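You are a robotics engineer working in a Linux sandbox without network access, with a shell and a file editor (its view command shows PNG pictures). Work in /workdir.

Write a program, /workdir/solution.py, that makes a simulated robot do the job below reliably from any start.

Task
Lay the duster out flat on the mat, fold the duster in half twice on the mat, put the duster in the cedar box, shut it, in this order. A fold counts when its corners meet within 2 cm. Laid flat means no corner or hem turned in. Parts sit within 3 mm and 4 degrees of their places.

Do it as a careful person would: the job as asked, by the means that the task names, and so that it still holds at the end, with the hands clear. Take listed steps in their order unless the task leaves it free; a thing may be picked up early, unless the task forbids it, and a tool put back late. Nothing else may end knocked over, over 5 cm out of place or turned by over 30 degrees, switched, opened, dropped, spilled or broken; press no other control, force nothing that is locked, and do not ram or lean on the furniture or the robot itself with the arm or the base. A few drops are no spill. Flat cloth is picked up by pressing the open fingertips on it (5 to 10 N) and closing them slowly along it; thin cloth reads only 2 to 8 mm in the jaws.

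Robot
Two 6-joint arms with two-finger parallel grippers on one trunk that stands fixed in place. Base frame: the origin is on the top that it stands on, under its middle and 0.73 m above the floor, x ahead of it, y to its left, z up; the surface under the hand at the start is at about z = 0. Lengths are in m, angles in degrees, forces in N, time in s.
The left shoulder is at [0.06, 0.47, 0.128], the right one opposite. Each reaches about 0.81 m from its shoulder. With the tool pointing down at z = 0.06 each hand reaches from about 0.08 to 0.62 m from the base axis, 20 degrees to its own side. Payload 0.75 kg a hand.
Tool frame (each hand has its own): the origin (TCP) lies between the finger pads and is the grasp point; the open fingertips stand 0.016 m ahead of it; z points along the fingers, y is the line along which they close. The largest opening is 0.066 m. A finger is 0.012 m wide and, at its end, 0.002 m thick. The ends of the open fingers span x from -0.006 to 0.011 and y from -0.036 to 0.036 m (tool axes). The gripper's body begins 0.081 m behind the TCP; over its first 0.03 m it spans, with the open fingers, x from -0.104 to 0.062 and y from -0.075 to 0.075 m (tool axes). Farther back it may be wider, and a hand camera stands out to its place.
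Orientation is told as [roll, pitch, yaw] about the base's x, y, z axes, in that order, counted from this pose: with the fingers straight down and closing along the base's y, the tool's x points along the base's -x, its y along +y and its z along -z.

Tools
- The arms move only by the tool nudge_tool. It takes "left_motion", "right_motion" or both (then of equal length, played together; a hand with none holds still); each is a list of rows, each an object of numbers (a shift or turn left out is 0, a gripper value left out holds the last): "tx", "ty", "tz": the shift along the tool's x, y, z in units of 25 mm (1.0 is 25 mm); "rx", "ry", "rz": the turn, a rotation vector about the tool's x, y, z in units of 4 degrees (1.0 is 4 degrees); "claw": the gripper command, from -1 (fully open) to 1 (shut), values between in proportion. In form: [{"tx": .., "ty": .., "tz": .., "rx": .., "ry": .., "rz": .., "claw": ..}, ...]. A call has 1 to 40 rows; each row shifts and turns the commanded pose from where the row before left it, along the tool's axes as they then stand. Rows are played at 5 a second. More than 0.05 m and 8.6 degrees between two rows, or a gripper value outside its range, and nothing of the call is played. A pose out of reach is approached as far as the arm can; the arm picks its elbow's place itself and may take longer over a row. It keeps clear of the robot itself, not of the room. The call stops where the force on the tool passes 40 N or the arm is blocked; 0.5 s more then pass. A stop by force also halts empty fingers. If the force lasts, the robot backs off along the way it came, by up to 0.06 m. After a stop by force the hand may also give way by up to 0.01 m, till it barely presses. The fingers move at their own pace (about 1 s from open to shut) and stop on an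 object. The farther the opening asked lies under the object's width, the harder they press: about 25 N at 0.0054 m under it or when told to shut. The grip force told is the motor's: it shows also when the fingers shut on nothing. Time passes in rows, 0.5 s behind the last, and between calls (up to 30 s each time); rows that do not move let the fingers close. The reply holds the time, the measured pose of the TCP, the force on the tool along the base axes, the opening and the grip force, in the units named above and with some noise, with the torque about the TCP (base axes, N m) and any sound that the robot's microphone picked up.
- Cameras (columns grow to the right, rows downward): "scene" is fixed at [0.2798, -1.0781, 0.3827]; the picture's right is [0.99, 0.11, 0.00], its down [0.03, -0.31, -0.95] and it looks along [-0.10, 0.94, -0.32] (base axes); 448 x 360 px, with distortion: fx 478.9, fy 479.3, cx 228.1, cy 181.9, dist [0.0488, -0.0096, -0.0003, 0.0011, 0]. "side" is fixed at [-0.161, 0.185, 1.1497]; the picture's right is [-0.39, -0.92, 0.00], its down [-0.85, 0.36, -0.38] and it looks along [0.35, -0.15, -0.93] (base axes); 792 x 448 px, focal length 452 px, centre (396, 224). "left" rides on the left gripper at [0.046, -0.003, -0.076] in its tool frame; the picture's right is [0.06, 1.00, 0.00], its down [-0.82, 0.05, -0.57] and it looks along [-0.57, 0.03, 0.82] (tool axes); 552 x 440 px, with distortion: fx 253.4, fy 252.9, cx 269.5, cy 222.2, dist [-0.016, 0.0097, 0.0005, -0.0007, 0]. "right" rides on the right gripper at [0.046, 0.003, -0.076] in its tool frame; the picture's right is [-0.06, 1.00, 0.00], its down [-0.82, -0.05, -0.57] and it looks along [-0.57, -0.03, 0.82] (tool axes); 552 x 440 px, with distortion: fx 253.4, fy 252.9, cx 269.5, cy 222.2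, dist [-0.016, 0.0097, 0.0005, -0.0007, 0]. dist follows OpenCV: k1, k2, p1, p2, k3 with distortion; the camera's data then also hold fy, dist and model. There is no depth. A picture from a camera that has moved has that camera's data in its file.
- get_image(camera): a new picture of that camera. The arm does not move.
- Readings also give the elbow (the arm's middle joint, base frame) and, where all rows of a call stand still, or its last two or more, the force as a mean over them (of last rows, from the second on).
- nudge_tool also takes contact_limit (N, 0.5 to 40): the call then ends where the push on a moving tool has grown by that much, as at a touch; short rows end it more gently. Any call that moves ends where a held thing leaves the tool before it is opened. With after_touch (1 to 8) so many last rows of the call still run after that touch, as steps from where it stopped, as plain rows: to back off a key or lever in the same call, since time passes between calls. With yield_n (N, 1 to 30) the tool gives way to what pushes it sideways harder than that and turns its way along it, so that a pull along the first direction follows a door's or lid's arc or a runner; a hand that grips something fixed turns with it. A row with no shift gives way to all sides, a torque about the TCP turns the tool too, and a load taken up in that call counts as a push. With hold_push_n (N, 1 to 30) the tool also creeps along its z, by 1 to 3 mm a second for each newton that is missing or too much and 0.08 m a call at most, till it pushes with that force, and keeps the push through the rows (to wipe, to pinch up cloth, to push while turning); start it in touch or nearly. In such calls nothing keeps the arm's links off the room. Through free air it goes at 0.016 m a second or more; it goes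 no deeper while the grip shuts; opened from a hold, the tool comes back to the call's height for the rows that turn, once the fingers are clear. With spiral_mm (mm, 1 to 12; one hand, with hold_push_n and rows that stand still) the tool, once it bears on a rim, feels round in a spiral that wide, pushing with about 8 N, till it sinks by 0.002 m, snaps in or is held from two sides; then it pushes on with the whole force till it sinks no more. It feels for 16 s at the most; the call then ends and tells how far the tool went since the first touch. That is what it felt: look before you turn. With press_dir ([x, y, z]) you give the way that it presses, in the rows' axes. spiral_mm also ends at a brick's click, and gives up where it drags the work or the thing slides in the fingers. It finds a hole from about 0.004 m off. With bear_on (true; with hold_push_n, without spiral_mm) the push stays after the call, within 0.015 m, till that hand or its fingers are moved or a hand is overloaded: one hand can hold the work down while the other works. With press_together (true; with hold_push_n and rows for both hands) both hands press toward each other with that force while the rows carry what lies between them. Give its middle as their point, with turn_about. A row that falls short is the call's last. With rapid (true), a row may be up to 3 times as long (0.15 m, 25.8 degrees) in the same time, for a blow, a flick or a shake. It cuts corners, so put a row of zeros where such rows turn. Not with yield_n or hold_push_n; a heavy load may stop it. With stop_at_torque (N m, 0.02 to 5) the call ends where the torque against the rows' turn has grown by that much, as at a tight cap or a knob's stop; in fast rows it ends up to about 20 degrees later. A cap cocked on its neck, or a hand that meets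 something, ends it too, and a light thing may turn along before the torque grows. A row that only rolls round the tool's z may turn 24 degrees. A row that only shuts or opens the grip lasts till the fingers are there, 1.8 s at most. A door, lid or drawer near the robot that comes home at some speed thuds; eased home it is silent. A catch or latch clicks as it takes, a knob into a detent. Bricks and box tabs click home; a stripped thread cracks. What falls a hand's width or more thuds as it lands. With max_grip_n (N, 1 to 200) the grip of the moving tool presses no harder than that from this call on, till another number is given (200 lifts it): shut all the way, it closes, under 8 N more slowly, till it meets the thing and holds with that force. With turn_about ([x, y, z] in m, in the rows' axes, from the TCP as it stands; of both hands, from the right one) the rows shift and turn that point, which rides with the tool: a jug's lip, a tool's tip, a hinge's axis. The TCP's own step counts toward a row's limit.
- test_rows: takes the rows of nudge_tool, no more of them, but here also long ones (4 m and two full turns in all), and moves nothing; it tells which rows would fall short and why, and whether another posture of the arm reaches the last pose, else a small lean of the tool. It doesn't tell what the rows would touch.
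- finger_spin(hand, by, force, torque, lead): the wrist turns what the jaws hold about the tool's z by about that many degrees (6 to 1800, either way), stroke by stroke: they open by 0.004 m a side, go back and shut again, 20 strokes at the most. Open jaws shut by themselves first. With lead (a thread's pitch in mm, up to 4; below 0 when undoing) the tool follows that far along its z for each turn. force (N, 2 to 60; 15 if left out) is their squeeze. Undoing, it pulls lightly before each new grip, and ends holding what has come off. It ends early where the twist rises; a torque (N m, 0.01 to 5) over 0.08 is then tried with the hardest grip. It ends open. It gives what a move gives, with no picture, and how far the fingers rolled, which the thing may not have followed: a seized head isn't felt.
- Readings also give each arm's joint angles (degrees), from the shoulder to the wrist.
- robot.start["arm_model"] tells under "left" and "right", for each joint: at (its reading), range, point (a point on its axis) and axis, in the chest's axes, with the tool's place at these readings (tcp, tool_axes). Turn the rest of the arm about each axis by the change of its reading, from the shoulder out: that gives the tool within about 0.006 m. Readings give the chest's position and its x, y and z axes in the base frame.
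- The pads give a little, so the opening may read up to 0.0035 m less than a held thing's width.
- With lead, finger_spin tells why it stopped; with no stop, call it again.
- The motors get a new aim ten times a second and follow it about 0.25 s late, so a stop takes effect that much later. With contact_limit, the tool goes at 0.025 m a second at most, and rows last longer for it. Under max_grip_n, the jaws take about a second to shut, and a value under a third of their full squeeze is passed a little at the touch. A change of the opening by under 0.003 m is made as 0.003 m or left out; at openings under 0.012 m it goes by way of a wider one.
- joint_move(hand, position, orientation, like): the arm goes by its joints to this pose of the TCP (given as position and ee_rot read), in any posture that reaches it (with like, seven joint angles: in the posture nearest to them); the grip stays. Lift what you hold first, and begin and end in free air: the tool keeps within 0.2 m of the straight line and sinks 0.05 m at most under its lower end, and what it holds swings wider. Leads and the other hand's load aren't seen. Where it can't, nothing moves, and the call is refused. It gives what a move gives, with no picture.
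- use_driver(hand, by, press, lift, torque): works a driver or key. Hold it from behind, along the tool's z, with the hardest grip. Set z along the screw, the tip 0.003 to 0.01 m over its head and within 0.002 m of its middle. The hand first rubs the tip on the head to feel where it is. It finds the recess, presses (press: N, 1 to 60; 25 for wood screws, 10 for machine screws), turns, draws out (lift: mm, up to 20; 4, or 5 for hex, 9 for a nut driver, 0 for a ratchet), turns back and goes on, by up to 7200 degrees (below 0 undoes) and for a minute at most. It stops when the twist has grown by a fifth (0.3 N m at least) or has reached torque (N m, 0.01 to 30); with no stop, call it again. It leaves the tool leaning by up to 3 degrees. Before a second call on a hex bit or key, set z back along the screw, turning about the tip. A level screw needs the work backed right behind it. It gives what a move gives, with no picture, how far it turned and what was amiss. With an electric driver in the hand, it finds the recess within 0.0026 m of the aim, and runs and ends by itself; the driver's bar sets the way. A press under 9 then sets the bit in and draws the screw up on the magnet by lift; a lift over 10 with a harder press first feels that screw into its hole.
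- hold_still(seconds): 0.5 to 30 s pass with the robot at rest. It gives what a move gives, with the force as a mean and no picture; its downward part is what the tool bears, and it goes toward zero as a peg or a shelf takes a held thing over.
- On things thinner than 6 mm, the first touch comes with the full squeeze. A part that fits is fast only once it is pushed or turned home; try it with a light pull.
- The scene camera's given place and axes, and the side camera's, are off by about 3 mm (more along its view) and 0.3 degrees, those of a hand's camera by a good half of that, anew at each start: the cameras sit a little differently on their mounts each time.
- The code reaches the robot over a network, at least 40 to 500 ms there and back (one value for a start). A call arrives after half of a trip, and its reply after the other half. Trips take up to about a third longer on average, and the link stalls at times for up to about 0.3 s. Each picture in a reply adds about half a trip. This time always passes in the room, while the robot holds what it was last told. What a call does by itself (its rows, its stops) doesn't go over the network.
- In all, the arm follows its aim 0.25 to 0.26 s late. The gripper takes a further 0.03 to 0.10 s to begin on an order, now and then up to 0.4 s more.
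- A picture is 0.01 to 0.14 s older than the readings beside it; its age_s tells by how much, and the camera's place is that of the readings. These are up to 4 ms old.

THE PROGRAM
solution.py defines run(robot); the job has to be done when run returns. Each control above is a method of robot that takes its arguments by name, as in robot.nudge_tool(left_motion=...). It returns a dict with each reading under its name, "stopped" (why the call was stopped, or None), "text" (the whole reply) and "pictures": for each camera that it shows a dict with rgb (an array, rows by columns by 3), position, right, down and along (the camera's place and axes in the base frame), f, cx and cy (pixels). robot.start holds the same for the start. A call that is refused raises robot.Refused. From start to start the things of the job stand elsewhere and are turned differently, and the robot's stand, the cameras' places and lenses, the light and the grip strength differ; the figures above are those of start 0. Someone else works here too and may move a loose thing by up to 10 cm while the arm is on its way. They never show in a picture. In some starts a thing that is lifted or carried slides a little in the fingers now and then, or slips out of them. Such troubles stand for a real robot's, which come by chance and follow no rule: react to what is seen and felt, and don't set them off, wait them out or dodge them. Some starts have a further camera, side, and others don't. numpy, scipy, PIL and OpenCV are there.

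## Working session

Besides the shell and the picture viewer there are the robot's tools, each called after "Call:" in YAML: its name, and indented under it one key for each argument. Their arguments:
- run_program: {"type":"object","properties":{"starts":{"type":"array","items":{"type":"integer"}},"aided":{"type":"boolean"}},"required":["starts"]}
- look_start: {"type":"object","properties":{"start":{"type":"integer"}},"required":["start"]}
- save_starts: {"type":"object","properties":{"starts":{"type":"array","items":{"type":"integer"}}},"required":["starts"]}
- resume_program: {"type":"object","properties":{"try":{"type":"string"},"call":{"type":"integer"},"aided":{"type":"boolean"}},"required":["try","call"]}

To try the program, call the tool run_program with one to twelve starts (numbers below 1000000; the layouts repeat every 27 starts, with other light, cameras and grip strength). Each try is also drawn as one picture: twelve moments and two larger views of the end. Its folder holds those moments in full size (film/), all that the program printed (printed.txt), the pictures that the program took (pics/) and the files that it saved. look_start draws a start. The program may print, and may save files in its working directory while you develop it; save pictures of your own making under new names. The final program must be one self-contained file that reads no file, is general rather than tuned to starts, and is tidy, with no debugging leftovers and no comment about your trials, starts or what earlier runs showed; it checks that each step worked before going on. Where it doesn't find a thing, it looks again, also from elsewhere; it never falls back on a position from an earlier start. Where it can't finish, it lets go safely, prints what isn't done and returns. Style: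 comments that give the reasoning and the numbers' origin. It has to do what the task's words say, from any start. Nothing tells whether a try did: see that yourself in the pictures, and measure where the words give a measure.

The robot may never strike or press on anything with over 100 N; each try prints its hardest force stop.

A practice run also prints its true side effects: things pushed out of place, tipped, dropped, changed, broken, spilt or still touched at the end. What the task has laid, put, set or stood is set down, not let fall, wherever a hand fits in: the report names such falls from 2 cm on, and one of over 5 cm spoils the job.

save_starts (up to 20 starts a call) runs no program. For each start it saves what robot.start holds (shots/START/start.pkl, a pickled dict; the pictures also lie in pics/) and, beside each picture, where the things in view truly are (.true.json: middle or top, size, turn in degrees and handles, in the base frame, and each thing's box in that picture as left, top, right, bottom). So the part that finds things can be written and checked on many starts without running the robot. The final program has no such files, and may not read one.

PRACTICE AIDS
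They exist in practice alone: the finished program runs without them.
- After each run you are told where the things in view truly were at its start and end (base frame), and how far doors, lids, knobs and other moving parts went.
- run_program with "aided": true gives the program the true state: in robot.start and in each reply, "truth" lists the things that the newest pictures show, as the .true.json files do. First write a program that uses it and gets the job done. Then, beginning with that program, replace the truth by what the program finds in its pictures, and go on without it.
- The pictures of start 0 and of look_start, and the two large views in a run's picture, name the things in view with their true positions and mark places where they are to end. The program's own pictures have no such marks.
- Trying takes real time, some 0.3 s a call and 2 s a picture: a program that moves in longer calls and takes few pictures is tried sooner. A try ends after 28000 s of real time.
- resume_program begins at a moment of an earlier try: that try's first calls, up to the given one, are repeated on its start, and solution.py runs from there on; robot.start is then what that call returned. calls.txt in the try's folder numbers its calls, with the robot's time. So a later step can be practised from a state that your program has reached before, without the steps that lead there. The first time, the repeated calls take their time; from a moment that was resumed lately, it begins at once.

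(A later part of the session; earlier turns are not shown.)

```bash
cd /workdir && cat src/60_hands.py; cat tmp/f2.py
```

```text
# ---------------------------------------------------------------- handling cloth

PINCH_PUSH = 7.0    # newtons; within the 5 to 10 that flat cloth calls for


class Grip:
    """Where and how a hand pinches; 'slide' is the way it moves to keep one finger on its spot."""

    def __init__(self, spot, R, slide=(0.0, 0.0), floor=0.0):
        self.spot, self.R, self.slide, self.floor = vec(spot), R, vec(slide), floor

    def pose(self, height):
        return tip_pose(vec(self.spot, self.floor + height), self.R)

    def shut(self, bite):
        """The same grip once the fingers have closed."""
        return Grip(self.spot + self.slide * (bite - 0.008) / 2, self.R, self.slide, self.floor)

    def touch_height(self):
        """A leaning finger lands on a corner 8 mm from its middle; the cloth is 1 mm thick."""
        return self.floor + 0.001 + 0.008 * np.sqrt(1 - self.R[2, 2] ** 2)


def grips_at(arm, spot, closing, slide=(0.0, 0.0), floor=0.0, leans=None):
    """The ways to pinch here along this direction, with the easiest first."""
    facing = bearing(spot - arm.shoulder[:2])
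    yaws = sorted((bearing(closing) + 90, bearing(closing) - 90), key=lambda yaw: abs(wrap(yaw - facing)))
    for yaw in yaws:
        for lean in leans or (0, 10, -10, 20, -20, 30, -30, 38):
            grip = Grip(spot, attitude(yaw, lean), slide, floor)
            if all(arm.reaches(grip.pose(z)) for z in (0.0, 0.03)):
                yield grip
                break


def hold(arms, rows):
    return {arm: [(None, None)] * rows for arm in arms}


def approach(rig, poses):
    """The stages that bring hands down to {arm: pose} from 7 cm above."""
    above = {arm: arm.toward(tip_of(pose) + 0.07 * UP, pose[:3, :3]) for arm, pose in poses.items()}
    return rig.route(above) + [poses]


def hover(grips):
    return {arm: grip.pose(0.03) for arm, grip in grips.items()}


def come_to(rig, poses, opening):
    stopped = rig.follow(approach(rig, poses), speed=0.24, opening=opening)
    if stopped:
        raise Trouble(f"a hand was stopped on its way: {stopped}")
    rig.settle(poses, within=0.002, tries=1)


def touch_down(rig, grips, push):
    """Sets the hovering fingertips on their spots with this force.

    The joints' friction shows in the force, so it is counted from what it reads on the way down.
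    """
    def sink(shifts, shares):
        rig.play({arm: [(shifted(arm.aim, shift * share), None) for share in shares] + [(None, None)] * 3
                  for arm, shift in shifts.items()})

    sink({arm: UP * (grip.floor + 0.014 - arm.tip[2]) for arm, grip in grips.items()}, (0.4, 0.8, 1.0))
    # A stretched arm may have bounced back at the end, and then reads less than its 3 N or more.
    idle = {arm: max(arm.force[2], 3.0) for arm in grips}
    sink({arm: vec(0.8 * (grip.spot - arm.tip[:2]), grip.touch_height() - 0.001 - arm.tip[2])
          for arm, grip in grips.items()}, (0.6, 1.0))
    for _ in range(9):
        # The arm gives about 1 mm for 3 N; close to its shoulder it is twice as stiff.
        missing = {arm: push - arm.force[2] + idle[arm] for arm in grips}
        longest = {arm: 0.004 if arm.tip[2] > grip.touch_height() + 0.007 else 0.0016 for arm, grip in grips.items()}
        shifts = {arm: -UP * np.clip(lack / 2500, -0.001, longest[arm]) for arm, lack in missing.items()
                  if not -5 < lack < 1.5}
        if not shifts:
            break
        sink(shifts, (1.0,))


def pinch(rig, grips, bite):
    """Presses the open fingertips on the cloth and closes them slowly; True if all hands hold."""
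    come_to(rig, hover(grips), bite)
    touch_down(rig, grips, PINCH_PUSH)
    aims = {arm: arm.aim for arm in grips}
    # The pleat giving way between the fingers can end a call early, so it may take several.
    for _ in range(5):
        now = min(bite, max(arm.width for arm in grips))
        openings = vec(np.linspace(now, 0, 2 + int(now / 0.005))[1:], 0, 0)
        closed = (bite - np.maximum(openings - 0.003, 0.003)) / 2
        if not rig.play({arm: [(shifted(aims[arm], vec(grip.slide, 0) * way), opening)
                               for way, opening in zip(closed, openings)] for arm, grip in grips.items()}):
            break
    return holding(grips)


def beak(direction, tilt, side):
    """Fingers that point this way, tilted from the vertical, with one of them under the other."""
    return rotation(-vec(across(direction), 0) * np.radians(tilt)) @ attitude(bearing(direction) + side)


def skimming(place, R, opening, height):
    """A beak's pose with its lower fingertip at this height over a place."""
    return tip_pose(vec(place, height) + R[:, 1] * np.sign(R[2, 1]) * opening / 2, R)


def shut_beak(rig, arm):
    """The upper finger comes down on the lower one, which rises just enough to keep off the mat."""
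    pose, wide = arm.aim, arm.width
    downward = -pose[:3, 1] * np.sign(pose[2, 1])
    # The cloth giving way between the fingers can end a call early, so it may take several.
    for _ in range(3):
        openings = vec(np.linspace(min(arm.width, wide), 0, 8)[1:], 0, 0)
        if not rig.play({arm: [(shifted(pose, (downward / 2 + 0.1 * UP) * (wide - now)), now) for now in openings]}):
            break
    return holding([arm])


def scoop(rig, arm, start, end):
    """Brings a hovering beak down to one pose, runs its lower finger to the other and shuts it."""
    rig.move({arm: shifted(arm.aim, start[:3, 3] - arm.pose[:3, 3])}, speed=0.04)
    # The aim stays ahead of the hand by what friction holds it back.  It sinks no further, though:
    # a fingertip that bears on the mat digs in and jumps.
    if rig.move({arm: shifted(end, arm.aim[:3, 3] - start[:3, 3])}, speed=0.035):
        return False
    miss = (end[:3, 3] - arm.pose[:3, 3])[:2]
    if 0.004 < norm(miss) < 0.02:
        rig.move({arm: shifted(arm.aim, vec(0.8 * miss, 0))}, speed=0.035)
    return shut_beak(rig, arm)


def draw_out(rig, arms):
    """Opens the jaws a little and draws the fingers out of the cloth along their own length."""
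    rig.play({arm: [(None, max(arm.width, 0.02))] * 4 for arm in arms})
    rig.move({arm: shifted(arm.aim, -0.05 * arm.aim[:3, 2]) for arm in arms}, speed=0.06)


def holding(arms):
    """Empty jaws read 0 and a pleat of one layer about 2 mm."""
    return all(0.0008 < arm.width < 0.02 for arm in arms)


def at_height(arm, height):
    return arm.toward(vec(tip_of(arm.aim)[:2], height), arm.aim[:3, :3])


def rise(rig, arms, height=0.11):
    low = [arm for arm in arms if arm.tip[2] < height - 0.01]
    if low:
        rig.move({arm: at_height(arm, height) for arm in low}, speed=0.15)


def let_go(rig, arms, lowest=lambda place: 0.015, opening=0.04):
    """Sets down what the hands may hold, opens them and lifts them clear.

    Fingers that still press are eased off first: opening, they would dig in.
    """
    over = {arm: arm.tip[2] - lowest(arm.tip[:2]) for arm in arms}
    off = [arm for arm in arms if arm.tip[2] < 0.007 or (holding([arm]) and over[arm] > 0.015)]
    if off:
        rig.move({arm: at_height(arm, lowest(arm.tip[:2])) for arm in off})
    shut = [arm for arm in arms if arm.width < opening - 0.005]
    if shut:
        rig.jaws(shut, opening, rows=4)
    rise(rig, arms)


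def smooth_and_let_go(rig, grips, bite):
    """Opens the fingers while they press lightly, which irons the pleat out again."""
    rig.move({arm: shifted(arm.aim, UP * (Grip((0, 0), arm.pose[:3, :3]).touch_height() + 0.001 - arm.tip[2]))
              for arm in grips}, speed=0.04)
    openings = vec(0, 0, np.linspace(0.006, bite, 6), bite)
    rig.play({arm: [(shifted(arm.aim, vec(-grip.slide, abs(arm.aim[2, 1])) * opening / 2), opening)
                    for opening in openings]
              for arm, grip in grips.items()}, hold_push_n=3.5)
    rise(rig, grips)


def carried(grips, middle, height, turn=0.0, ahead=None):
    """The hands' poses with their pinches moved as one to this middle, and turned about it.

    The hands keep their lean, unless 'ahead' tells how far the fingers are to point forward.  Side
    by side, they then need 0.18 m between their pinches, and splay by what is missing of that.
    """
    before, poses = np.mean([grip.spot for grip in grips.values()], axis=0), {}
    for arm, grip in grips.items():
        out, R = spin("z", turn)[:2, :2] @ (grip.spot - before), spin("z", turn) @ grip.R
        if ahead is not None:
            yaw, splay = bearing(out * (out @ R[:2, 1])) - 90, max(0.0, 0.09 - norm(out)) / 0.07
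            R = rotation(vec(across(unit(out)), 0) * splay) @ attitude(yaw, ahead * heading(yaw)[0])
        poses[arm] = arm.toward(vec(middle + out, height), R)
    return poses


class Lay:
    """A plan: pinch, lift until the cloth hangs free, then lower it along a line so that it trails."""

    def __init__(self, grips, bite, hang, start, end, turn, ahead=None):
        self.grips, self.bite, self.start, self.end = grips, bite, start, end
        grips = {arm: grip.shut(bite) for arm, grip in grips.items()}
        self.shut = {arm: grip.pose(0.005) for arm, grip in grips.items()}
        self.order = [self.grips]
        if len(grips) == 2 and hands_gap(*self.shut.values()) < HANDS_APART:
            # Where the hands would meet, the right one pinches first and leans out of the way.
            left, right = grips
            away = rotation(vec(across(unit(grips[right].spot - grips[left].spot)), 0) * np.radians(30))
            grips[right] = Grip(grips[right].spot, away @ grips[right].R, grips[right].slide)
            self.shut[right] = grips[right].pose(0.012)
            self.order = [{arm: self.grips[arm]} for arm in (right, left)]
        self.turned = {arm: Grip(grip.spot, grip.R, spin("z", turn)[:2, :2] @ grip.slide)
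                       for arm, grip in grips.items()}
        here = np.mean([grip.spot for grip in grips.values()], axis=0)
        top = hang + 0.025
        clear = min(top, 0.16)
        self.up = [carried(grips, here, 0.06), carried(grips, here, clear)]
        self.up += [carried(grips, here + (start - here) * share, clear + (top - clear) * min(1, 2 * share),
                            turn * share, None if ahead is None or share < 0.5 else 0)
                    for share in (0.2, 0.4, 0.6, 0.8, 1.0)]
        # The way is longer than the drop.  What is to spare drags the hem just after it has
        # touched, so that it points backward before the rest comes down on it.
        spare = max(0.0, norm(end - start) - top)
        heights = vec(top - 0.03, top - 0.06, np.linspace(top - 0.06, 0.035, 4)[1:], 0.012)
        ways = top - heights + spare * vec(0.2, 0.7, 0.8, 0.9, 1.0, 1.0)
        self.down = [carried(grips, start + (end - start) * share, height, turn, ahead and ahead * share ** 2)
                     for share, height in zip(ways / ways[-1], heights)]

    def stages(self, rig):
        stages = []
        for grips in self.order:
            stages += approach(rig, hover(grips)) + [{arm: grip.pose(-0.003) for arm, grip in grips.items()},
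                                                     {arm: self.shut[arm] for arm in grips}]
        return stages + self.up + self.down

    def take(self, rig):
        *first, last = self.order
        for grips in first:
            if not pinch(rig, grips, self.bite) or rig.move({arm: self.shut[arm] for arm in grips}):
                return False
        return pinch(rig, last, self.bite) and holding(self.grips)

    def carry(self, rig, speed=0.12):
        """True if the cloth stayed in all hands until it lay."""
        if rig.follow(self.up, speed=min(speed, 0.16)) or not holding(self.grips):
            return False
        rig.play(hold(self.grips, 3))       # the swing dies down
        if speed < 0.24:
            return not rig.follow(self.down, speed=speed) and holding(self.grips)
        return not (rig.follow(self.down[:-1], speed=speed, rapid=True) or rig.follow(self.down[-1:], speed=0.1))


class Wipe:
    """A plan: drag shut fingertips over the cloth; strokes are {arm: (grip, shift)}."""

    def __init__(self, strokes):
        self.grips = {arm: grip for arm, (grip, _) in strokes.items()}
        self.shifts = {arm: vec(shift, 0) for arm, (_, shift) in strokes.items()}

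    def stages(self, rig):
        return approach(rig, hover(self.grips)) + [
            {arm: shifted(grip.pose(0.005), share * self.shifts[arm]) for arm, grip in self.grips.items()}
            for share in (0, 1)]

    def carry(self, rig):
        come_to(rig, hover(self.grips), 0.0)
        touch_down(rig, self.grips, 3.5)
        shares = vec(0, np.linspace(0, 1, int(max(map(norm, self.shifts.values())) / 0.006) + 2))
        rig.play({arm: [(shifted(arm.aim, shift * share), None) for share in shares]
                  for arm, shift in self.shifts.items()}, hold_push_n=3.5)
        rise(rig, self.grips)


class Brush(Wipe):
    """A plan: the hand without a shift holds the cloth down, and the other one passes just over it."""

    def carry(self, rig):
        holder, arm = sorted(self.grips, key=lambda arm: norm(self.shifts[arm]))
        come_to(rig, hover(self.grips), 0.0)
        touch_down(rig, {holder: self.grips[holder]}, 7.0)
        grip = self.grips[arm]
        rig.sink_toward(arm, grip.pose(grip.touch_height() + 0.008), (0.008, 0.0))
        # It does not press: that would draw the cloth into ripples.
        rig.move({arm: shifted(arm.aim, self.shifts[arm])}, speed=0.04)
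        rise(rig, self.grips)


def clears(stages, wooden):
    """Whether the hands keep over the height of the box wherever it may stand."""
    hand = np.vstack([HAND, [(0, y, TIP_AHEAD) for y in (-0.02, 0.02)]])
    points = np.vstack([placed(hand, pose) for stage in stages for pose in stage.values()])
    return not np.any(wooden(points[:, :2]) & (points[:, 2] < BOX_RIM + 0.006))


def first_feasible(rig, makers, wooden=None):
    """The first plan that the arms can carry out; each maker builds one or raises Trouble."""
    for make in makers:
        try:
            plan = make()
            stages = plan.stages(rig)
        except Trouble:
            continue
        if (wooden is None or clears(stages, wooden)) and rig.allows(stages):
            return plan
    return None
import sys,re,glob,numpy as np
I=lambda x: np.round(x).astype(int).tolist()
for run in [a for a in sys.argv[1:] if a[0]!='-']:
  for d in sorted(glob.glob('/workdir/runs/%s_start*'%run),key=lambda d:int(d.split('start')[-1])):
    try: L=open(d+'/log.txt').read().split('\n')
    except: continue
    c1=None
    for l in L:
        if l.startswith('QUAD') and ' F1 ' in l[:14] and 'GAPS' in l:
            c1=np.array(eval(re.search(r'(\[\[.*\]\])',l).group(1))); o=np.argsort(c1[:,0]); N,F=o[:2],o[2:]
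            N=sorted(N,key=lambda i:c1[i,2]); F=sorted(F,key=lambda i:c1[i,2])
        if c1 is None: continue
        if l.startswith('ACT scoop'): cs=np.array(eval(re.findall(r'(\[\[.*?\]\])',l)[-1])); tips=np.array(eval(re.findall(r'(\[\[.*?\]\])',l)[0]))
        if l.startswith('ACT shift'):
            sh,tg,tip=[np.array(eval(x)) for x in re.findall(r'(\[[-\d, ]+\])',l)[:3]]; cl=np.array(eval(re.search(r'(\[\[.*\]\])',l).group(1)))
        if l.startswith('QUAD') and ' F2 ' in l[:14] and 'GAPS' in l:
            c=np.array(eval(re.search(r'(\[\[.*\]\])',l).group(1))); g=eval(re.search(r'GAPS (\[.*?\])',l).group(1))
            m=lambda c,k: c[k,:2].mean(0)
            print(run,d.split('start')[-1],'G',max(g),'shift',I(sh),'seen-true',I(tg+sh-m(cl,N)),'N moves',I(m(c,N)-m(cl,N)),'hold',I(m(cs,F)-tips[1,:2]),'F-seen',I(m(c,F)-tg-sh),'| F-N',I(m(c,F)-m(c,N)),'a',I(c1[N[1]]-c1[N[0]])[:2],I(c[N[1]]-c[N[0]]),'b',I(c1[F[1]]-c1[F[0]])[:2],I(cs[F[1]]-cs[F[0]])[:2],I(c[F[1]]-c[F[0]]))
            c1=None
```

```bash
cd /workdir && cat runs/095_start63/log.txt | cut -c1-330 | tail -42; ls runs/095_start63/pics | tail -20; cat devh.py
```

```text
 #161 t301.2 r 2 [0.3811, -0.156, 0.0267] [4.6, -44.0, 163.4] F [-13.1, -7.8, 0.5] w 0.0659 0.1   
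 #162 t302.4 r 2 [0.3804, -0.1546, 0.0271] [4.5, -44.1, 163.6] F [-3.2, -2.2, -0.7] w 0.0659 0.0   
 #163 look 29 right ramp
LEG ramp [310, -117, 98] [372, -158, 20] [[86, -158, 3], [92, -156, 1], [363, -170, 1], [354, -184, 1]]
 #164 t304.8 l 5 [0.3063, -0.1093, 0.1166] [-15.3, -31.1, 12.9] F [-2.5, 11.3, -3.2] w 0.0023 6.0   
 #164 t304.8 r 5 [0.3397, -0.1549, 0.0215] [5.8, -44.7, 162.7] F [14.7, 9.3, -4.1] w 0.0659 0.1   
 #165 t308.5 l 14 [0.3036, -0.0698, 0.0383] [-28.9, -27.0, 17.4] F [3.3, -14.0, -2.5] w 0.0023 5.7   
 #165 t308.5 r 14 [0.3174, -0.1458, 0.0364] [48.7, -4.1, 64.3] F [12.5, 7.7, -5.3] w 0.0659 0.0   
 #166 t309.7 l 2 [0.3062, -0.0676, 0.0418] [-29.8, -27.3, 17.5] F [5.4, -14.4, -3.5] w 0.0023 5.9   
 #166 t309.7 r 2 [0.3199, -0.1472, 0.0401] [48.3, -4.1, 63.5] F [11.4, 7.2, -5.0] w 0.0659 0.2   
 #167 look 30 right leg
LEG [310, -75, 27] [313, -145, 35] [[86, -157, 3], [92, -156, 1], [343, -197, 28], [336, -198, 24]]
 #168 t312.9 r 9 [0.3364, -0.1584, 0.0284] [47.6, -4.7, 63.3] F [-11.62, -5.4, 1.99] w 0.0025 33.3   
 #169 look 31 right scooped
ACT scoop True [0.0023, 0.0025] tips [[310, -75, 27], [330, -156, 23]] plan [[311, -70], [320, -152]] [[86, -158, 3], [92, -156, 1], [341, -193, 43], [332, -196, 36]] t313 #169
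 #170 t319.5 l 25 [0.1561, -0.0451, 0.0485] [28.2, -30.0, -168.0] F [-3.5, 5.6, 1.2] w 0.0025 6.4   
 #170 t319.5 r 25 [0.131, -0.1479, 0.0535] [-37.4, -8.2, 122.2] F [1.0, 3.8, 3.3] w 0.0025 33.0   
 #171 look 32 right 
ACT shift [-12, 16] target [108, -177] tip [147, -151, 39] [[96, -162, 3], [101, -160, 1], [144, -183, 65], [149, -191, 46]]
 #172 t322.1 l 6 [0.1404, -0.0329, 0.027] [32.1, -19.6, 169.6] F [-0.5, -2.8, 2.5] w 0.0023 6.4   
 #172 t322.1 r 6 [0.1092, -0.134, 0.0211] [-45.3, 4.6, 125.8] F [2.4, -5.4, 8.9] w 0.0029 33.6   
 #173 t323.3 l 2 [0.1389, -0.0312, 0.0252] [31.8, -19.8, 169.6] F [1.0, -2.5, 2.3] w 0.0023 6.3   
 #173 t323.3 r 2 [0.1077, -0.1301, 0.0228] [-44.9, 4.8, 125.0] F [3.2, -9.1, 6.6] w 0.0027 33.2   
 #174 t324.6 l 2 [0.1383, -0.0311, 0.0248] [31.7, -19.8, 169.5] F [0.4, -0.2, 1.9] w 0.0023 6.3   
 #174 t324.6 r 2 [0.1076, -0.1292, 0.0226] [-44.9, 4.5, 125.0] F [1.8, -6.4, 2.7] w 0.0027 33.4   
 #175 t326.6 l 4 [0.1373, -0.0308, 0.0242] [31.6, -19.8, 169.5] F [0.24, 0.23, 2.24] w 0.0203 0.0   
 #175 t326.6 r 4 [0.1066, -0.1283, 0.023] [-44.9, 4.3, 125.2] F [1.1, -4.69, 3.39] w 0.0196 0.1   
 #176 t328.6 l 6 [0.1544, -0.0049, 0.052] [30.6, -20.3, 169.9] F [4.2, -12.8, -5.2] w 0.0203 0.1   
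 #176 t328.6 r 6 [0.076, -0.1456, 0.0539] [-44.7, 4.8, 125.5] F [1.7, 3.7, -6.2] w 0.0196 0.0   
ACT turned True t329 #176
 #177 t330.1 r 3 [0.0749, -0.1422, 0.0242] [-45.1, 3.7, 125.1] F [-1.5, 3.1, 4.7] w 0.0196 0.1   
 #178 t331.9 l 4 [0.1552, -0.0024, 0.0519] [30.0, -20.1, 170.3] F [3.14, -7.34, -4.98] w 0.0403 0.1   
 #178 t331.9 r 4 [0.0769, -0.1412, 0.026] [-45.6, 4.0, 125.5] F [0.4, 1.59, 7.44] w 0.0384 0.1   
 #179 t333.8 l 5 [0.1562, -0.0014, 0.0983] [29.3, -20.2, 171.1] F [-0.2, -1.1, -7.4] w 0.0403 0.1   
 #179 t333.8 r 5 [0.0769, -0.1454, 0.1113] [-45.0, 5.1, 125.6] F [1.0, -1.0, -7.0] w 0.0395 0.0   
 #182 t339.8 l 21 [0.2769, 0.2783, 0.2131] [4.2, 2.9, -43.4] F [5.2, -5.6, 0.8] w 0.0659 0.2   
 #182 t339.8 r 21 [0.1875, -0.2242, 0.3051] [-2.5, -7.9, 97.3] F [-1.1, 1.5, -6.8] w 0.0655 0.2   
 #183 look 33 right 
QUAD 7 F2 t340 #183 open 0.28 mid [163, -95] sides [145, 136, 132, 156] diag [211, 191] blunt [23, 1, 1, 4] tip [105, 105, 105, 117] stray 17 true sides [6, 25, 5, 33] diag [29, 29] open 0.28 top 0.021 z[3, 8, 1, 1] GAPS [6, 27, 6, 34, 30, 30] [[88, -153, 3], [94, -153, 1], [109, -173, 12], [114, -174, 8]]
PRINT Gave up: the fold's corners do not meet.  Not done: fold it again; put it in the box; shut the box.
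 #184 t342.7 r 7 [0.2707, -0.2664, 0.2149] [-2.0, -0.1, 58.0] F [-0.1, 1.3, 5.2] w 0.0655 0.1   
END t343 #184
160_right.json
160_right.png
162_scene.json
162_scene.png
165_scene.json
165_scene.png
172_right.json
172_right.png
176_right.json
176_right.png
196_right.json
196_right.png
201_right.json
201_right.png
203_right.json
203_right.png
205_right.json
205_right.png
218_right.json
218_right.png
import os, pickle, builtins, time, traceback
np.set_printoptions(precision=4,suppress=True,linewidth=200,legacy='1.25')
LOG=open('log.txt','a',buffering=1)
def log(*a): builtins.print(*a,file=LOG)
def print(*a): builtins.print(*a); log('PRINT',*a)
START=int(os.getcwd().split('start')[-1].split('_')[0])
mm=lambda x: np.round(np.asarray(x,float)*1000).astype(int).tolist()
class Spy:
    """wraps the robot: logs every call and keeps pictures"""
    def __init__(s,robot): s.r=robot; s.start=robot.start; s.Refused=robot.Refused; s.n=0; s.calls=0; s.truth={t['name']:t for t in robot.start.get('truth',[])}; s.last=robot.start; s.job=None; s.tag=''; s.outs=0; s.kind='start'; s.tests=0
    def __getattr__(s,name):
        def call(**kw):
            r=getattr(s.r,name)(**kw); s.calls+=1
            for t in r.get('truth',[]): s.truth[t['name']]=t
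            if name=='get_image':
                s.n+=1; pic=dict(r['pictures'][kw['camera']]); pic['rgb']=cv2.imencode('.png',pic['rgb'])[1]; j=s.job
                pickle.dump(dict(cam=kw['camera'],pic=pic,read={k:v for k,v in s.last.items() if k not in('pictures','truth')},truth=dict(s.truth),tag=s.tag,model=s.start['arm_model'],
                    errors={a.name:a.errors for a in j.rig.arms} if j else None,grey={a.name:a.grey for a in j.rig.arms} if j else None,mat=j.scout.calibration.mat if j else None),open('look%03d.pkl'%s.n,'wb'))
                log(' #%d look %d %s'%(s.calls,s.n,kw['camera']),s.tag)
            elif name=='test_rows':
                s.tests+=1
                if 'short' in r['text']: log(' #%d test'%s.calls,r['text'][:260].replace('\n',' | '))
            elif 'left_position' in r:
                s.last=r
                for h in('left','right'):
                    if h+'_motion' in kw or kw.get('hand')==h:
                        log(' #%d t%.1f'%(s.calls,r['t']),h[0],len(kw.get(h+'_motion',[])),r[h+'_position'],r[h+'_ee_rot'],'F',r.get(h+'_mean force',r[h+'_ft_force']),'w',r[h+'_width'],r[h+'_finger_force'],{k:v for k,v in kw.items() if 'motion' not in k} or '',('STOP '+r['stopped'][:110]) if r['stopped'] else '',[l[:150] for l in r['text'].split('\n') if 'short' in l or 'sound' in l or 'heard' in l] or '')
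            return r
        return call
    def mine(s,P):
        m=s.job.scout.calibration.mat
        return (np.asarray(P,float)-[0.158,-0.131,0])@(spin('z',wrap(bearing(m[:3,0]),90))).T+m[:3,3]
    def corners(s): return s.mine(s.truth['duster']['own_corners']) if 'duster' in s.truth else None
    def now(s): return 't%.0f #%d'%(s.last.get('t',0),s.calls)
SPY=None
def patch(owner,name):
    def deco(f):
        old=getattr(owner,name); setattr(owner,name,lambda *a,**k: f(old,*a,**k)); return f
    return deco
@patch(Outline,'add')
def _(old,o,view): o.__dict__.setdefault('looks',[]).append(SPY.n); return old(o,view)
@patch(Quad,'__init__')
def _(old,q,o):
    old(q,o); SPY.outs+=1; c=SPY.corners(); d=SPY.truth.get('duster',{})
    tr=''
    if c is not None: tr='true sides %s diag %s open %s top %s'%(mm([norm((c[i]-c[(i+1)%4])[:2]) for i in range(4)]),mm([norm((c[0]-c[2])[:2]),norm((c[1]-c[3])[:2])]),d['lies_open'],d['top_z'])+' z%s'%mm([c[np.linalg.norm(c[:,:2]-k,axis=1).argmin(),2] for k in q.corners])+(' GAPS %s %s'%(gaps(),mm(c)) if SPY.kind in('F1','F2','box') else '')
    log('QUAD',SPY.outs,SPY.kind,SPY.now(),'open %.2f'%o.openness,'mid',mm(q.middle),'sides',mm(q.sides),'diag',mm(q.diagonals),'blunt',mm(q.blunt),'tip',[int(o.angles(0.01)[(i+np.arange(-8,9))%len(o.rim)].min()) for i in np.linalg.norm(o.rim[:,None]-q.corners,axis=2).argmin(0)],'stray',mm(q.stray),tr)
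    pickle.dump(dict(rim=o.rim,truth=c,tag=SPY.kind,looks=list(o.looks),open=o.openness,height=o.height,quad=q.corners,duster=d,call=SPY.calls),open('out%03d.pkl'%SPY.outs,'wb'))
def mark(pts):
    if not SPY.outs: return
    f='out%03d.pkl'%SPY.outs; o=pickle.load(open(f,'rb')); o['marks']=pts; pickle.dump(o,open(f,'wb'))
@patch(Job,'next_move')
def _(old,job,q,*a):
    o=q.outline; log('HEMS',[(round(d,1),int(norm(o.rim[a]-o.rim[b])*1000),int(bearing(o.rim[b]-o.rim[a]))) for d,a,b in o.hems()[:4]])
    kind,plan=old(job,q,*a); SPY.kind=kind; return kind,plan
_ff=first_feasible
def first_feasible(rig,makers,wooden=None):
    t0=time.process_time(); n=[0]; k=SPY.tests
    def count():
        for m in makers: n[0]+=1; yield m
    p=_ff(rig,count(),wooden); log('PLAN',type(p).__name__,'tried',n[0],'tests',SPY.tests-k,'cpu %.1f'%(time.process_time()-t0),mm(getattr(p,'end',0)))
    if hasattr(p,'grips'): mark([g.spot for g in p.grips.values()])
    return p
@patch(Lay,'carry')
def _(old,p,rig,*a):
    ok=old(p,rig,*a); log('ACT',SPY.kind,ok,mm([a.width*10 for a in p.grips]),SPY.now())
    if not ok: SPY.kind+='-x'
    return ok
@patch(Lay,'take')
def _(old,p,rig,*a):
    ok=old(p,rig,*a)
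    if not ok: log('ACT',SPY.kind,'missed',mm([a.width*10 for a in p.grips]),SPY.now()); SPY.kind+='-m'
    return ok
@patch(Job,'make_move')
def _(old,job,*a):
    try: return old(job,*a)
    except Trouble as t: log('TROUBLE',t,SPY.now()); SPY.kind+='-t'; raise
@patch(Wipe,'carry')
def _(old,p,rig): old(p,rig); log('ACT',SPY.kind,SPY.now())
@patch(Job,'fold')
def _(old,job,q,folds,*a): SPY.kind='F1' if folds is first_folds else 'F2'; log('STEP',SPY.kind,SPY.now()); return old(job,q,folds,*a)
@patch(Job,'stow')
def _(old,job,q): SPY.kind='box'; log('STEP stow',SPY.now()); return old(job,q)
@patch(Job,'shut')
def _(old,job): log('STEP shut',SPY.now()); return old(job)
@patch(Stow,'take')
def _(old,p,rig):
    mark([p.nip[1]]); ok=old(p,rig); shot('left','bite'); log('ACT bite',ok,rig.left.width,mm(rig.left.tip),gaps() if SPY.corners() is not None else '',SPY.now()); return ok
@patch(Shut,'take')
def _(old,p,rig):
    h=old(p,rig); log('ACT knob',h is not None,p.arm.width,SPY.now()); return h
@patch(Scout,'find')
def _(old,s,name,*a):
    f=old(s,name,*a); t=SPY.truth.get('cedar '+name); log('FOUND',name,np.round(f[0]*1000,1),np.round(f[1:],4),(np.round(SPY.mine(t['centre'])*1000,1),t['yaw'],t['tilt']) if t else '',SPY.now()); return f
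@patch(Scout,'calibrate')
def _(old,s):
    old(s); c=s.calibration; log('CAL',[c.count(a) for a in s.rig.arms],mm(c.mat[:2,3]),round(bearing(c.mat[:3,0]),1),[a.grey for a in s.rig.arms],SPY.now())
    pickle.dump(({a.name:a.errors for a in s.rig.arms},c.mat,SPY.start['arm_model'],{a.name:a.grey for a in s.rig.arms}),open('/workdir/tmp/cal%d.pkl'%START,'wb'))
@patch(Job,'__init__')
def _(old,job,robot): old(job,robot); SPY.job=job
def TP(x,y,z,yaw,lean=0): return tip_pose(vec(x,y,z),attitude(yaw,lean))
def rejob(boot='cal'):
    errors,mat,model,*grey=pickle.load(open('/workdir/tmp/%s%d.pkl'%(boot,START),'rb'))
    st=dict(SPY.start)
    if 'left_position' not in st: st.update(SPY.hold_still(seconds=0.5))
    st['arm_model']=model; SPY.start=st; SPY.last=st; job=Job(SPY); job.scout.calibration.mat=mat
    for a in job.rig.arms: a.errors=errors[a.name]; a.grey=grey[0][a.name] if grey else None; a.view.pose=a.camera_pose(a.view.angles,a.view.told); a.view.tool=a.pose
    return job
def shot(cam='scene',tag=''):
    SPY.tag=tag; SPY.get_image(camera=cam); SPY.tag=''
_run=run
def main(): _run(SPY)
def run(robot):
    global SPY
    SPY=Spy(robot)
    try: main()
    except Exception: log('CRASH',traceback.format_exc())
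    log('END',SPY.now())
_pinch=pinch
def pinch(rig,grips,bite):
    fold=SPY.kind=='F1'; c0=SPY.corners()
    ok=_pinch(rig,grips,bite)
    if fold and c0 is not None:
        SPY.tag='pinched'; rig.look(rig.right); SPY.tag=''
        c=SPY.corners(); o=np.argsort(c0[:,0]+0.1*c0[:,1])
        log('PINCHED',[(mm((a.tip-vec(g.spot,0))*10),round(np.degrees(np.arcsin(a.pose[2,1])),1)) for a,g in grips.items()],[(a.width,SPY.last[a.name+'_finger_force']) for a in grips],'spots',mm([g.spot for g in grips.values()]),'corners',mm(c0[o,:2]),'moved',mm((c-c0)[o,:2]))
    return ok
@patch(Rig,'follow')
def _(old,rig,stages,**k):
    r=old(rig,stages,**k)
    if SPY.kind=='F1' and holding(rig.arms) and SPY.corners() is not None:
        shot(tag='held'); c=SPY.corners(); log('HELD',mm([a.tip for a in rig.arms]),[a.width for a in rig.arms],mm(c))
    return r

def gaps():
    c=SPY.corners(); return c is not None and mm([norm(c[i]-c[j]) for i,j in ((0,1),(1,2),(2,3),(3,0),(0,2),(1,3))])

def pairs():
    c=SPY.corners(); return mm(c) if c is not None else None
@patch(TurnOver,'take')
def _(old,p,rig):
    ok=old(p,rig); shot('right','scooped'); log('ACT scoop',ok,[a.width for a in rig.arms],'tips',mm([a.tip for a in rig.arms]),'plan',mm([p.starts[a] for a in rig.arms]),pairs(),SPY.now()); return ok
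@patch(TurnOver,'corner_shift')
def _(old,p,view):
    r=old(p,view); log('ACT shift',mm(r),'target',mm(p.target),'tip',mm(SPY.job.rig.right.tip),pairs()); return r
@patch(TurnOver,'carry')
def _(old,p,rig):
    ok=old(p,rig); log('ACT turned',ok,SPY.now()); return ok
_mv=Rig.move
def _move(rig,ways,speed=0.18,*a,**k):
    r=_mv(rig,ways,speed,*a,**k)
    if SPY.kind=='F2' and speed==0.0351 and LEGS: shot('right','leg'); log('LEG',mm(rig.left.tip),mm(rig.right.tip),pairs())
    return r
Rig.move=_move; LEGS=True
@patch(Brush,'carry')
def _(old,p,rig): old(p,rig); log('ACT',SPY.kind,SPY.now())

_scoop=scoop
def scoop(rig,arm,*a):
    ok=_scoop(rig,arm,*a)
    if SPY.kind=='box': log('ACT nip',ok,arm.width)
    return ok
_shut_beak=shut_beak
def shut_beak(rig,arm):
    if SPY.kind=='F2': shot('right','leg'); log('LEG',mm(rig.left.tip),mm(rig.right.tip),pairs())
    return _shut_beak(rig,arm)
@patch(Rig,'settle')
def _(old,rig,goals,within=0.0015,tries=3):
    r=old(rig,goals,within,tries)
    if SPY.kind=='F2' and within==0.002 and len(goals)==2: shot('right','ramp'); log('LEG ramp',mm(rig.left.tip),mm(rig.right.tip),pairs())
    return r
```

```bash
cd /workdir && for s in 60 61 62 63 65 67 68 69 71; do echo == $s; grep -E "look .* right (ramp|leg|scooped)|^LEG|^ACT scoop|^ACT shift|QUAD .* F[12] " -A0 runs/095_start$s/log.txt | grep -v '^--' | sed -e 's/open 0.*GAPS/GAPS/' | cut -c1-220; done; cat pick.py
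```

```text
== 60
QUAD 18 F1 t785 #428 GAPS [14, 270, 7, 271, 275, 267] [[350, -175, 5], [345, -184, 16], [75, -177, 7], [79, -176, 1]]
 #445 look 55 right ramp
LEG ramp [313, -120, 101] [367, -161, 19] [[363, -175, 1], [358, -187, 5], [90, -157, 7], [93, -157, 1]]
 #449 look 56 right leg
LEG [314, -75, 25] [309, -148, 33] [[339, -186, 38], [329, -189, 46], [90, -157, 7], [93, -157, 1]]
 #451 look 57 right scooped
ACT scoop True [0.0018, 0.0025] tips [[315, -75, 26], [327, -158, 22]] plan [[314, -72], [316, -155]] [[336, -189, 42], [332, -191, 46], [90, -157, 7], [93, -157, 1]] t826 #451
ACT shift [-11, 19] target [113, -181] tip [149, -156, 37] [[145, -186, 59], [143, -191, 52], [100, -162, 8], [102, -161, 1]]
QUAD 19 F2 t852 #465 GAPS [14, 20, 6, 23, 23, 16] [[108, -168, 15], [108, -166, 1], [92, -154, 5], [96, -155, 1]]
== 61
QUAD 18 F1 t865 #464 GAPS [266, 18, 276, 11, 275, 268] [[79, -171, 11], [345, -171, 18], [354, -165, 4], [78, -166, 1]]
 #481 look 56 right ramp
LEG ramp [313, -108, 101] [373, -151, 21] [[94, -149, 11], [355, -171, 8], [364, -161, 1], [94, -144, 1]]
 #485 look 57 right leg
LEG [314, -67, 26] [315, -138, 34] [[94, -149, 11], [329, -173, 40], [350, -181, 34], [93, -144, 1]]
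 #487 look 58 right scooped
ACT scoop True [0.0019, 0.0027] tips [[314, -66, 26], [332, -147, 23]] plan [[313, -62], [323, -145]] [[94, -149, 11], [336, -178, 46], [350, -179, 47], [93, -144, 1]] t910 #487
ACT shift [2, 18] target [113, -175] tip [153, -143, 44] [[119, -158, 11], [147, -179, 58], [144, -173, 75], [114, -155, 1]]
QUAD 19 F2 t937 #501 GAPS [11, 8, 16, 3, 13, 14] [[116, -155, 2], [124, -162, 2], [122, -164, 10], [113, -154, 1]]
== 62
QUAD 12 F1 t662 #370 GAPS [5, 269, 4, 266, 269, 266] [[74, -177, 1], [74, -180, 5], [343, -175, 2], [340, -177, 1]]
 #389 look 45 right ramp
LEG ramp [301, -114, 100] [364, -149, 20] [[87, -151, 1], [85, -154, 4], [353, -174, 1], [352, -164, 1]]
 #393 look 46 right leg
LEG [302, -70, 26] [302, -139, 34] [[89, -150, 1], [87, -153, 5], [329, -192, 18], [324, -190, 13]]
 #395 look 47 right scooped
ACT scoop True [0.0022, 0.0026] tips [[302, -70, 27], [322, -147, 24]] plan [[302, -65], [311, -146]] [[89, -150, 1], [87, -153, 5], [322, -191, 40], [327, -188, 33]] t715 #395
ACT shift [-21, 19] target [125, -180] tip [158, -152, 40] [[98, -155, 1], [98, -158, 5], [156, -195, 47], [162, -185, 61]]
QUAD 13 F2 t743 #409 GAPS [3, 31, 7, 28, 32, 26] [[97, -147, 1], [96, -149, 3], [114, -174, 5], [109, -171, 8]]
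== 63
QUAD 6 F1 t264 #145 GAPS [7, 271, 13, 269, 277, 263] [[75, -177, 3], [81, -175, 1], [352, -173, 1], [344, -183, 1]]
 #163 look 29 right ramp
LEG ramp [310, -117, 98] [372, -158, 20] [[86, -158, 3], [92, -156, 1], [363, -170, 1], [354, -184, 1]]
 #167 look 30 right leg
LEG [310, -75, 27] [313, -145, 35] [[86, -157, 3], [92, -156, 1], [343, -197, 28], [336, -198, 24]]
 #169 look 31 right scooped
ACT scoop True [0.0023, 0.0025] tips [[310, -75, 27], [330, -156, 23]] plan [[311, -70], [320, -152]] [[86, -158, 3], [92, -156, 1], [341, -193, 43], [332, -196, 36]] t313 #169
ACT shift [-12, 16] target [108, -177] tip [147, -151, 39] [[96, -162, 3], [101, -160, 1], [144, -183, 65], [149, -191, 46]]
QUAD 7 F2 t340 #183 GAPS [6, 27, 6, 34, 30, 30] [[88, -153, 3], [94, -153, 1], [109, -173, 12], [114, -174, 8]]
== 65
QUAD 7 F1 t327 #190 GAPS [8, 268, 26, 258, 274, 251] [[61, -176, 3], [68, -177, 7], [335, -194, 1], [319, -174, 1]]
 #206 look 32 right ramp
LEG ramp [303, -124, 99] [360, -169, 21] [[77, -160, 2], [83, -161, 6], [350, -188, 1], [333, -170, 1]]
 #210 look 33 right leg
LEG [305, -81, 25] [304, -155, 34] [[78, -159, 3], [84, -160, 6], [328, -204, 23], [327, -202, 17]]
 #212 look 34 right scooped
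ACT scoop True [0.0022, 0.0025] tips [[305, -81, 25], [319, -165, 23]] plan [[305, -77], [309, -162]] [[78, -159, 3], [83, -161, 6], [320, -202, 41], [323, -200, 34]] t370 #212
ACT shift [-14, 20] target [99, -183] tip [138, -159, 38] [[83, -164, 3], [90, -164, 7], [125, -196, 44], [141, -190, 57]]
QUAD 8 F2 t395 #226 GAPS [5, 19, 17, 31, 22, 27] [[77, -153, 3], [82, -153, 4], [89, -170, 6], [99, -167, 19]]
== 67
QUAD 15 F1 t672 #429 GAPS [263, 19, 264, 6, 268, 260] [[347, -179, 2], [84, -179, 18], [78, -185, 1], [343, -174, 1]]
 #446 look 53 right ramp
LEG ramp [308, -108, 100] [367, -153, 21] [[361, -187, 1], [95, -163, 18], [89, -168, 1], [358, -177, 1]]
 #450 look 54 right leg
LEG [308, -65, 25] [307, -142, 34] [[352, -186, 38], [92, -165, 18], [86, -170, 1], [345, -186, 32]]
 #452 look 55 right scooped
ACT scoop True [0.0016, 0.0025] tips [[308, -64, 25], [325, -151, 24]] plan [[308, -61], [315, -150]] [[348, -183, 52], [92, -165, 18], [86, -170, 1], [345, -183, 47]] t710 #452
ACT shift [-22, 10] target [126, -185] tip [159, -154, 39] [[150, -191, 63], [113, -171, 18], [107, -176, 1], [155, -187, 64]]
QUAD 16 F2 t733 #466 GAPS [18, 13, 27, 11, 18, 23] [[105, -189, 9], [102, -172, 13], [97, -175, 1], [116, -189, 12]]
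== 68
QUAD 14 F1 t618 #351 GAPS [272, 4, 265, 14, 272, 265] [[353, -175, 1], [81, -185, 1], [81, -189, 3], [346, -180, 12]]
 #368 look 48 right ramp
LEG ramp [310, -116, 93] [369, -154, 21] [[363, -181, 1], [88, -168, 1], [87, -171, 3], [357, -187, 7]]
 #372 look 49 right leg
LEG [310, -72, 29] [310, -143, 35] [[350, -189, 35], [91, -167, 1], [90, -170, 3], [343, -185, 42]]
 #374 look 50 right scooped
ACT scoop True [0.0023, 0.0027] tips [[310, -72, 29], [327, -152, 24]] plan [[310, -68], [318, -151]] [[350, -185, 49], [91, -167, 1], [90, -170, 3], [344, -184, 54]] t659 #374
ACT shift [-15, 5] target [128, -188] tip [159, -159, 40] [[150, -190, 73], [108, -178, 1], [109, -181, 2], [146, -193, 68]]
QUAD 15 F2 t683 #388 GAPS [15, 3, 13, 2, 13, 15] [[113, -191, 3], [110, -175, 1], [110, -177, 3], [113, -191, 1]]
== 69
QUAD 15 F1 t743 #398 GAPS [264, 11, 266, 20, 264, 267] [[59, -181, 1], [323, -175, 12], [323, -168, 3], [57, -161, 1]]
 #414 look 48 right ramp
LEG ramp [291, -109, 95] [346, -147, 21] [[69, -168, 1], [337, -177, 10], [336, -170, 1], [70, -148, 1]]
 #418 look 49 right leg
LEG [290, -66, 28] [286, -139, 33] [[69, -167, 1], [319, -178, 43], [321, -183, 31], [70, -148, 1]]
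 #420 look 50 right scooped
ACT scoop True [0.002, 0.0023] tips [[290, -66, 28], [304, -146, 24]] plan [[290, -61], [295, -146]] [[69, -167, 1], [323, -177, 56], [321, -179, 47], [70, -148, 1]] t790 #420
ACT shift [-12, -4] target [103, -180] tip [135, -150, 38] [[89, -182, 1], [121, -184, 68], [128, -182, 70], [87, -164, 1]]
QUAD 16 F2 t815 #433 GAPS [11, 11, 33, 19, 20, 27] [[79, -183, 1], [88, -189, 1], [96, -192, 8], [79, -164, 1]]
== 71
QUAD 12 F1 t548 #283 GAPS [4, 269, 7, 268, 266, 271] [[75, -175, 1], [72, -178, 2], [341, -176, 1], [343, -169, 1]]
 #300 look 44 right ramp
LEG ramp [304, -107, 95] [360, -149, 20] [[87, -160, 1], [83, -161, 2], [356, -174, 1], [358, -164, 1]]
 #304 look 45 right leg
LEG [302, -65, 26] [301, -139, 34] [[87, -160, 1], [83, -161, 2], [344, -176, 37], [342, -176, 34]]
 #306 look 46 right scooped
ACT scoop True [0.0023, 0.0023] tips [[302, -65, 27], [317, -149, 23]] plan [[303, -60], [308, -146]] [[87, -160, 1], [83, -161, 2], [341, -175, 50], [340, -174, 47]] t597 #306
ACT shift [-15, 1] target [125, -178] tip [156, -149, 37] [[110, -174, 1], [110, -177, 2], [140, -177, 66], [143, -173, 69]]
QUAD 13 F2 t623 #319 GAPS [3, 8, 13, 18, 11, 17] [[105, -171, 1], [103, -174, 3], [102, -181, 6], [114, -183, 11]]
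import sys,glob,pickle,cv2,numpy as np
# pick.py RUN cols width start:n,n,n ...
run,cols,w=sys.argv[1],int(sys.argv[2]),int(sys.argv[3]); ims=[]
for a in sys.argv[4:]:
    s,ns=a.split(':')
    for n in ns.split(','):
        f='/workdir/runs/%s_start%s/look%03d.pkl'%(run,s,int(n))
        o=pickle.load(open(f,'rb')); im=cv2.resize(cv2.imdecode(o['pic']['rgb'],1)[...,::-1],(w,int(w*0.8)),interpolation=cv2.INTER_AREA).copy()
        cv2.putText(im,s+' '+n+' '+o['cam']+' '+o['tag'],(3,14),0,0.45,(0,255,255),1); ims.append(im)
ims+=[ims[0]*0]*(-len(ims)%cols)
cv2.imwrite('/workdir/tmp/a.png',np.vstack([np.hstack(ims[i:i+cols]) for i in range(0,len(ims),cols)]))
```

```bash
cd /workdir && python3 pick.py 095 4 400 63:29,30,31,32 62:45,46,47,48 68:48,49,50,51 71:44,45,46,47
```

```text
(no output)
```

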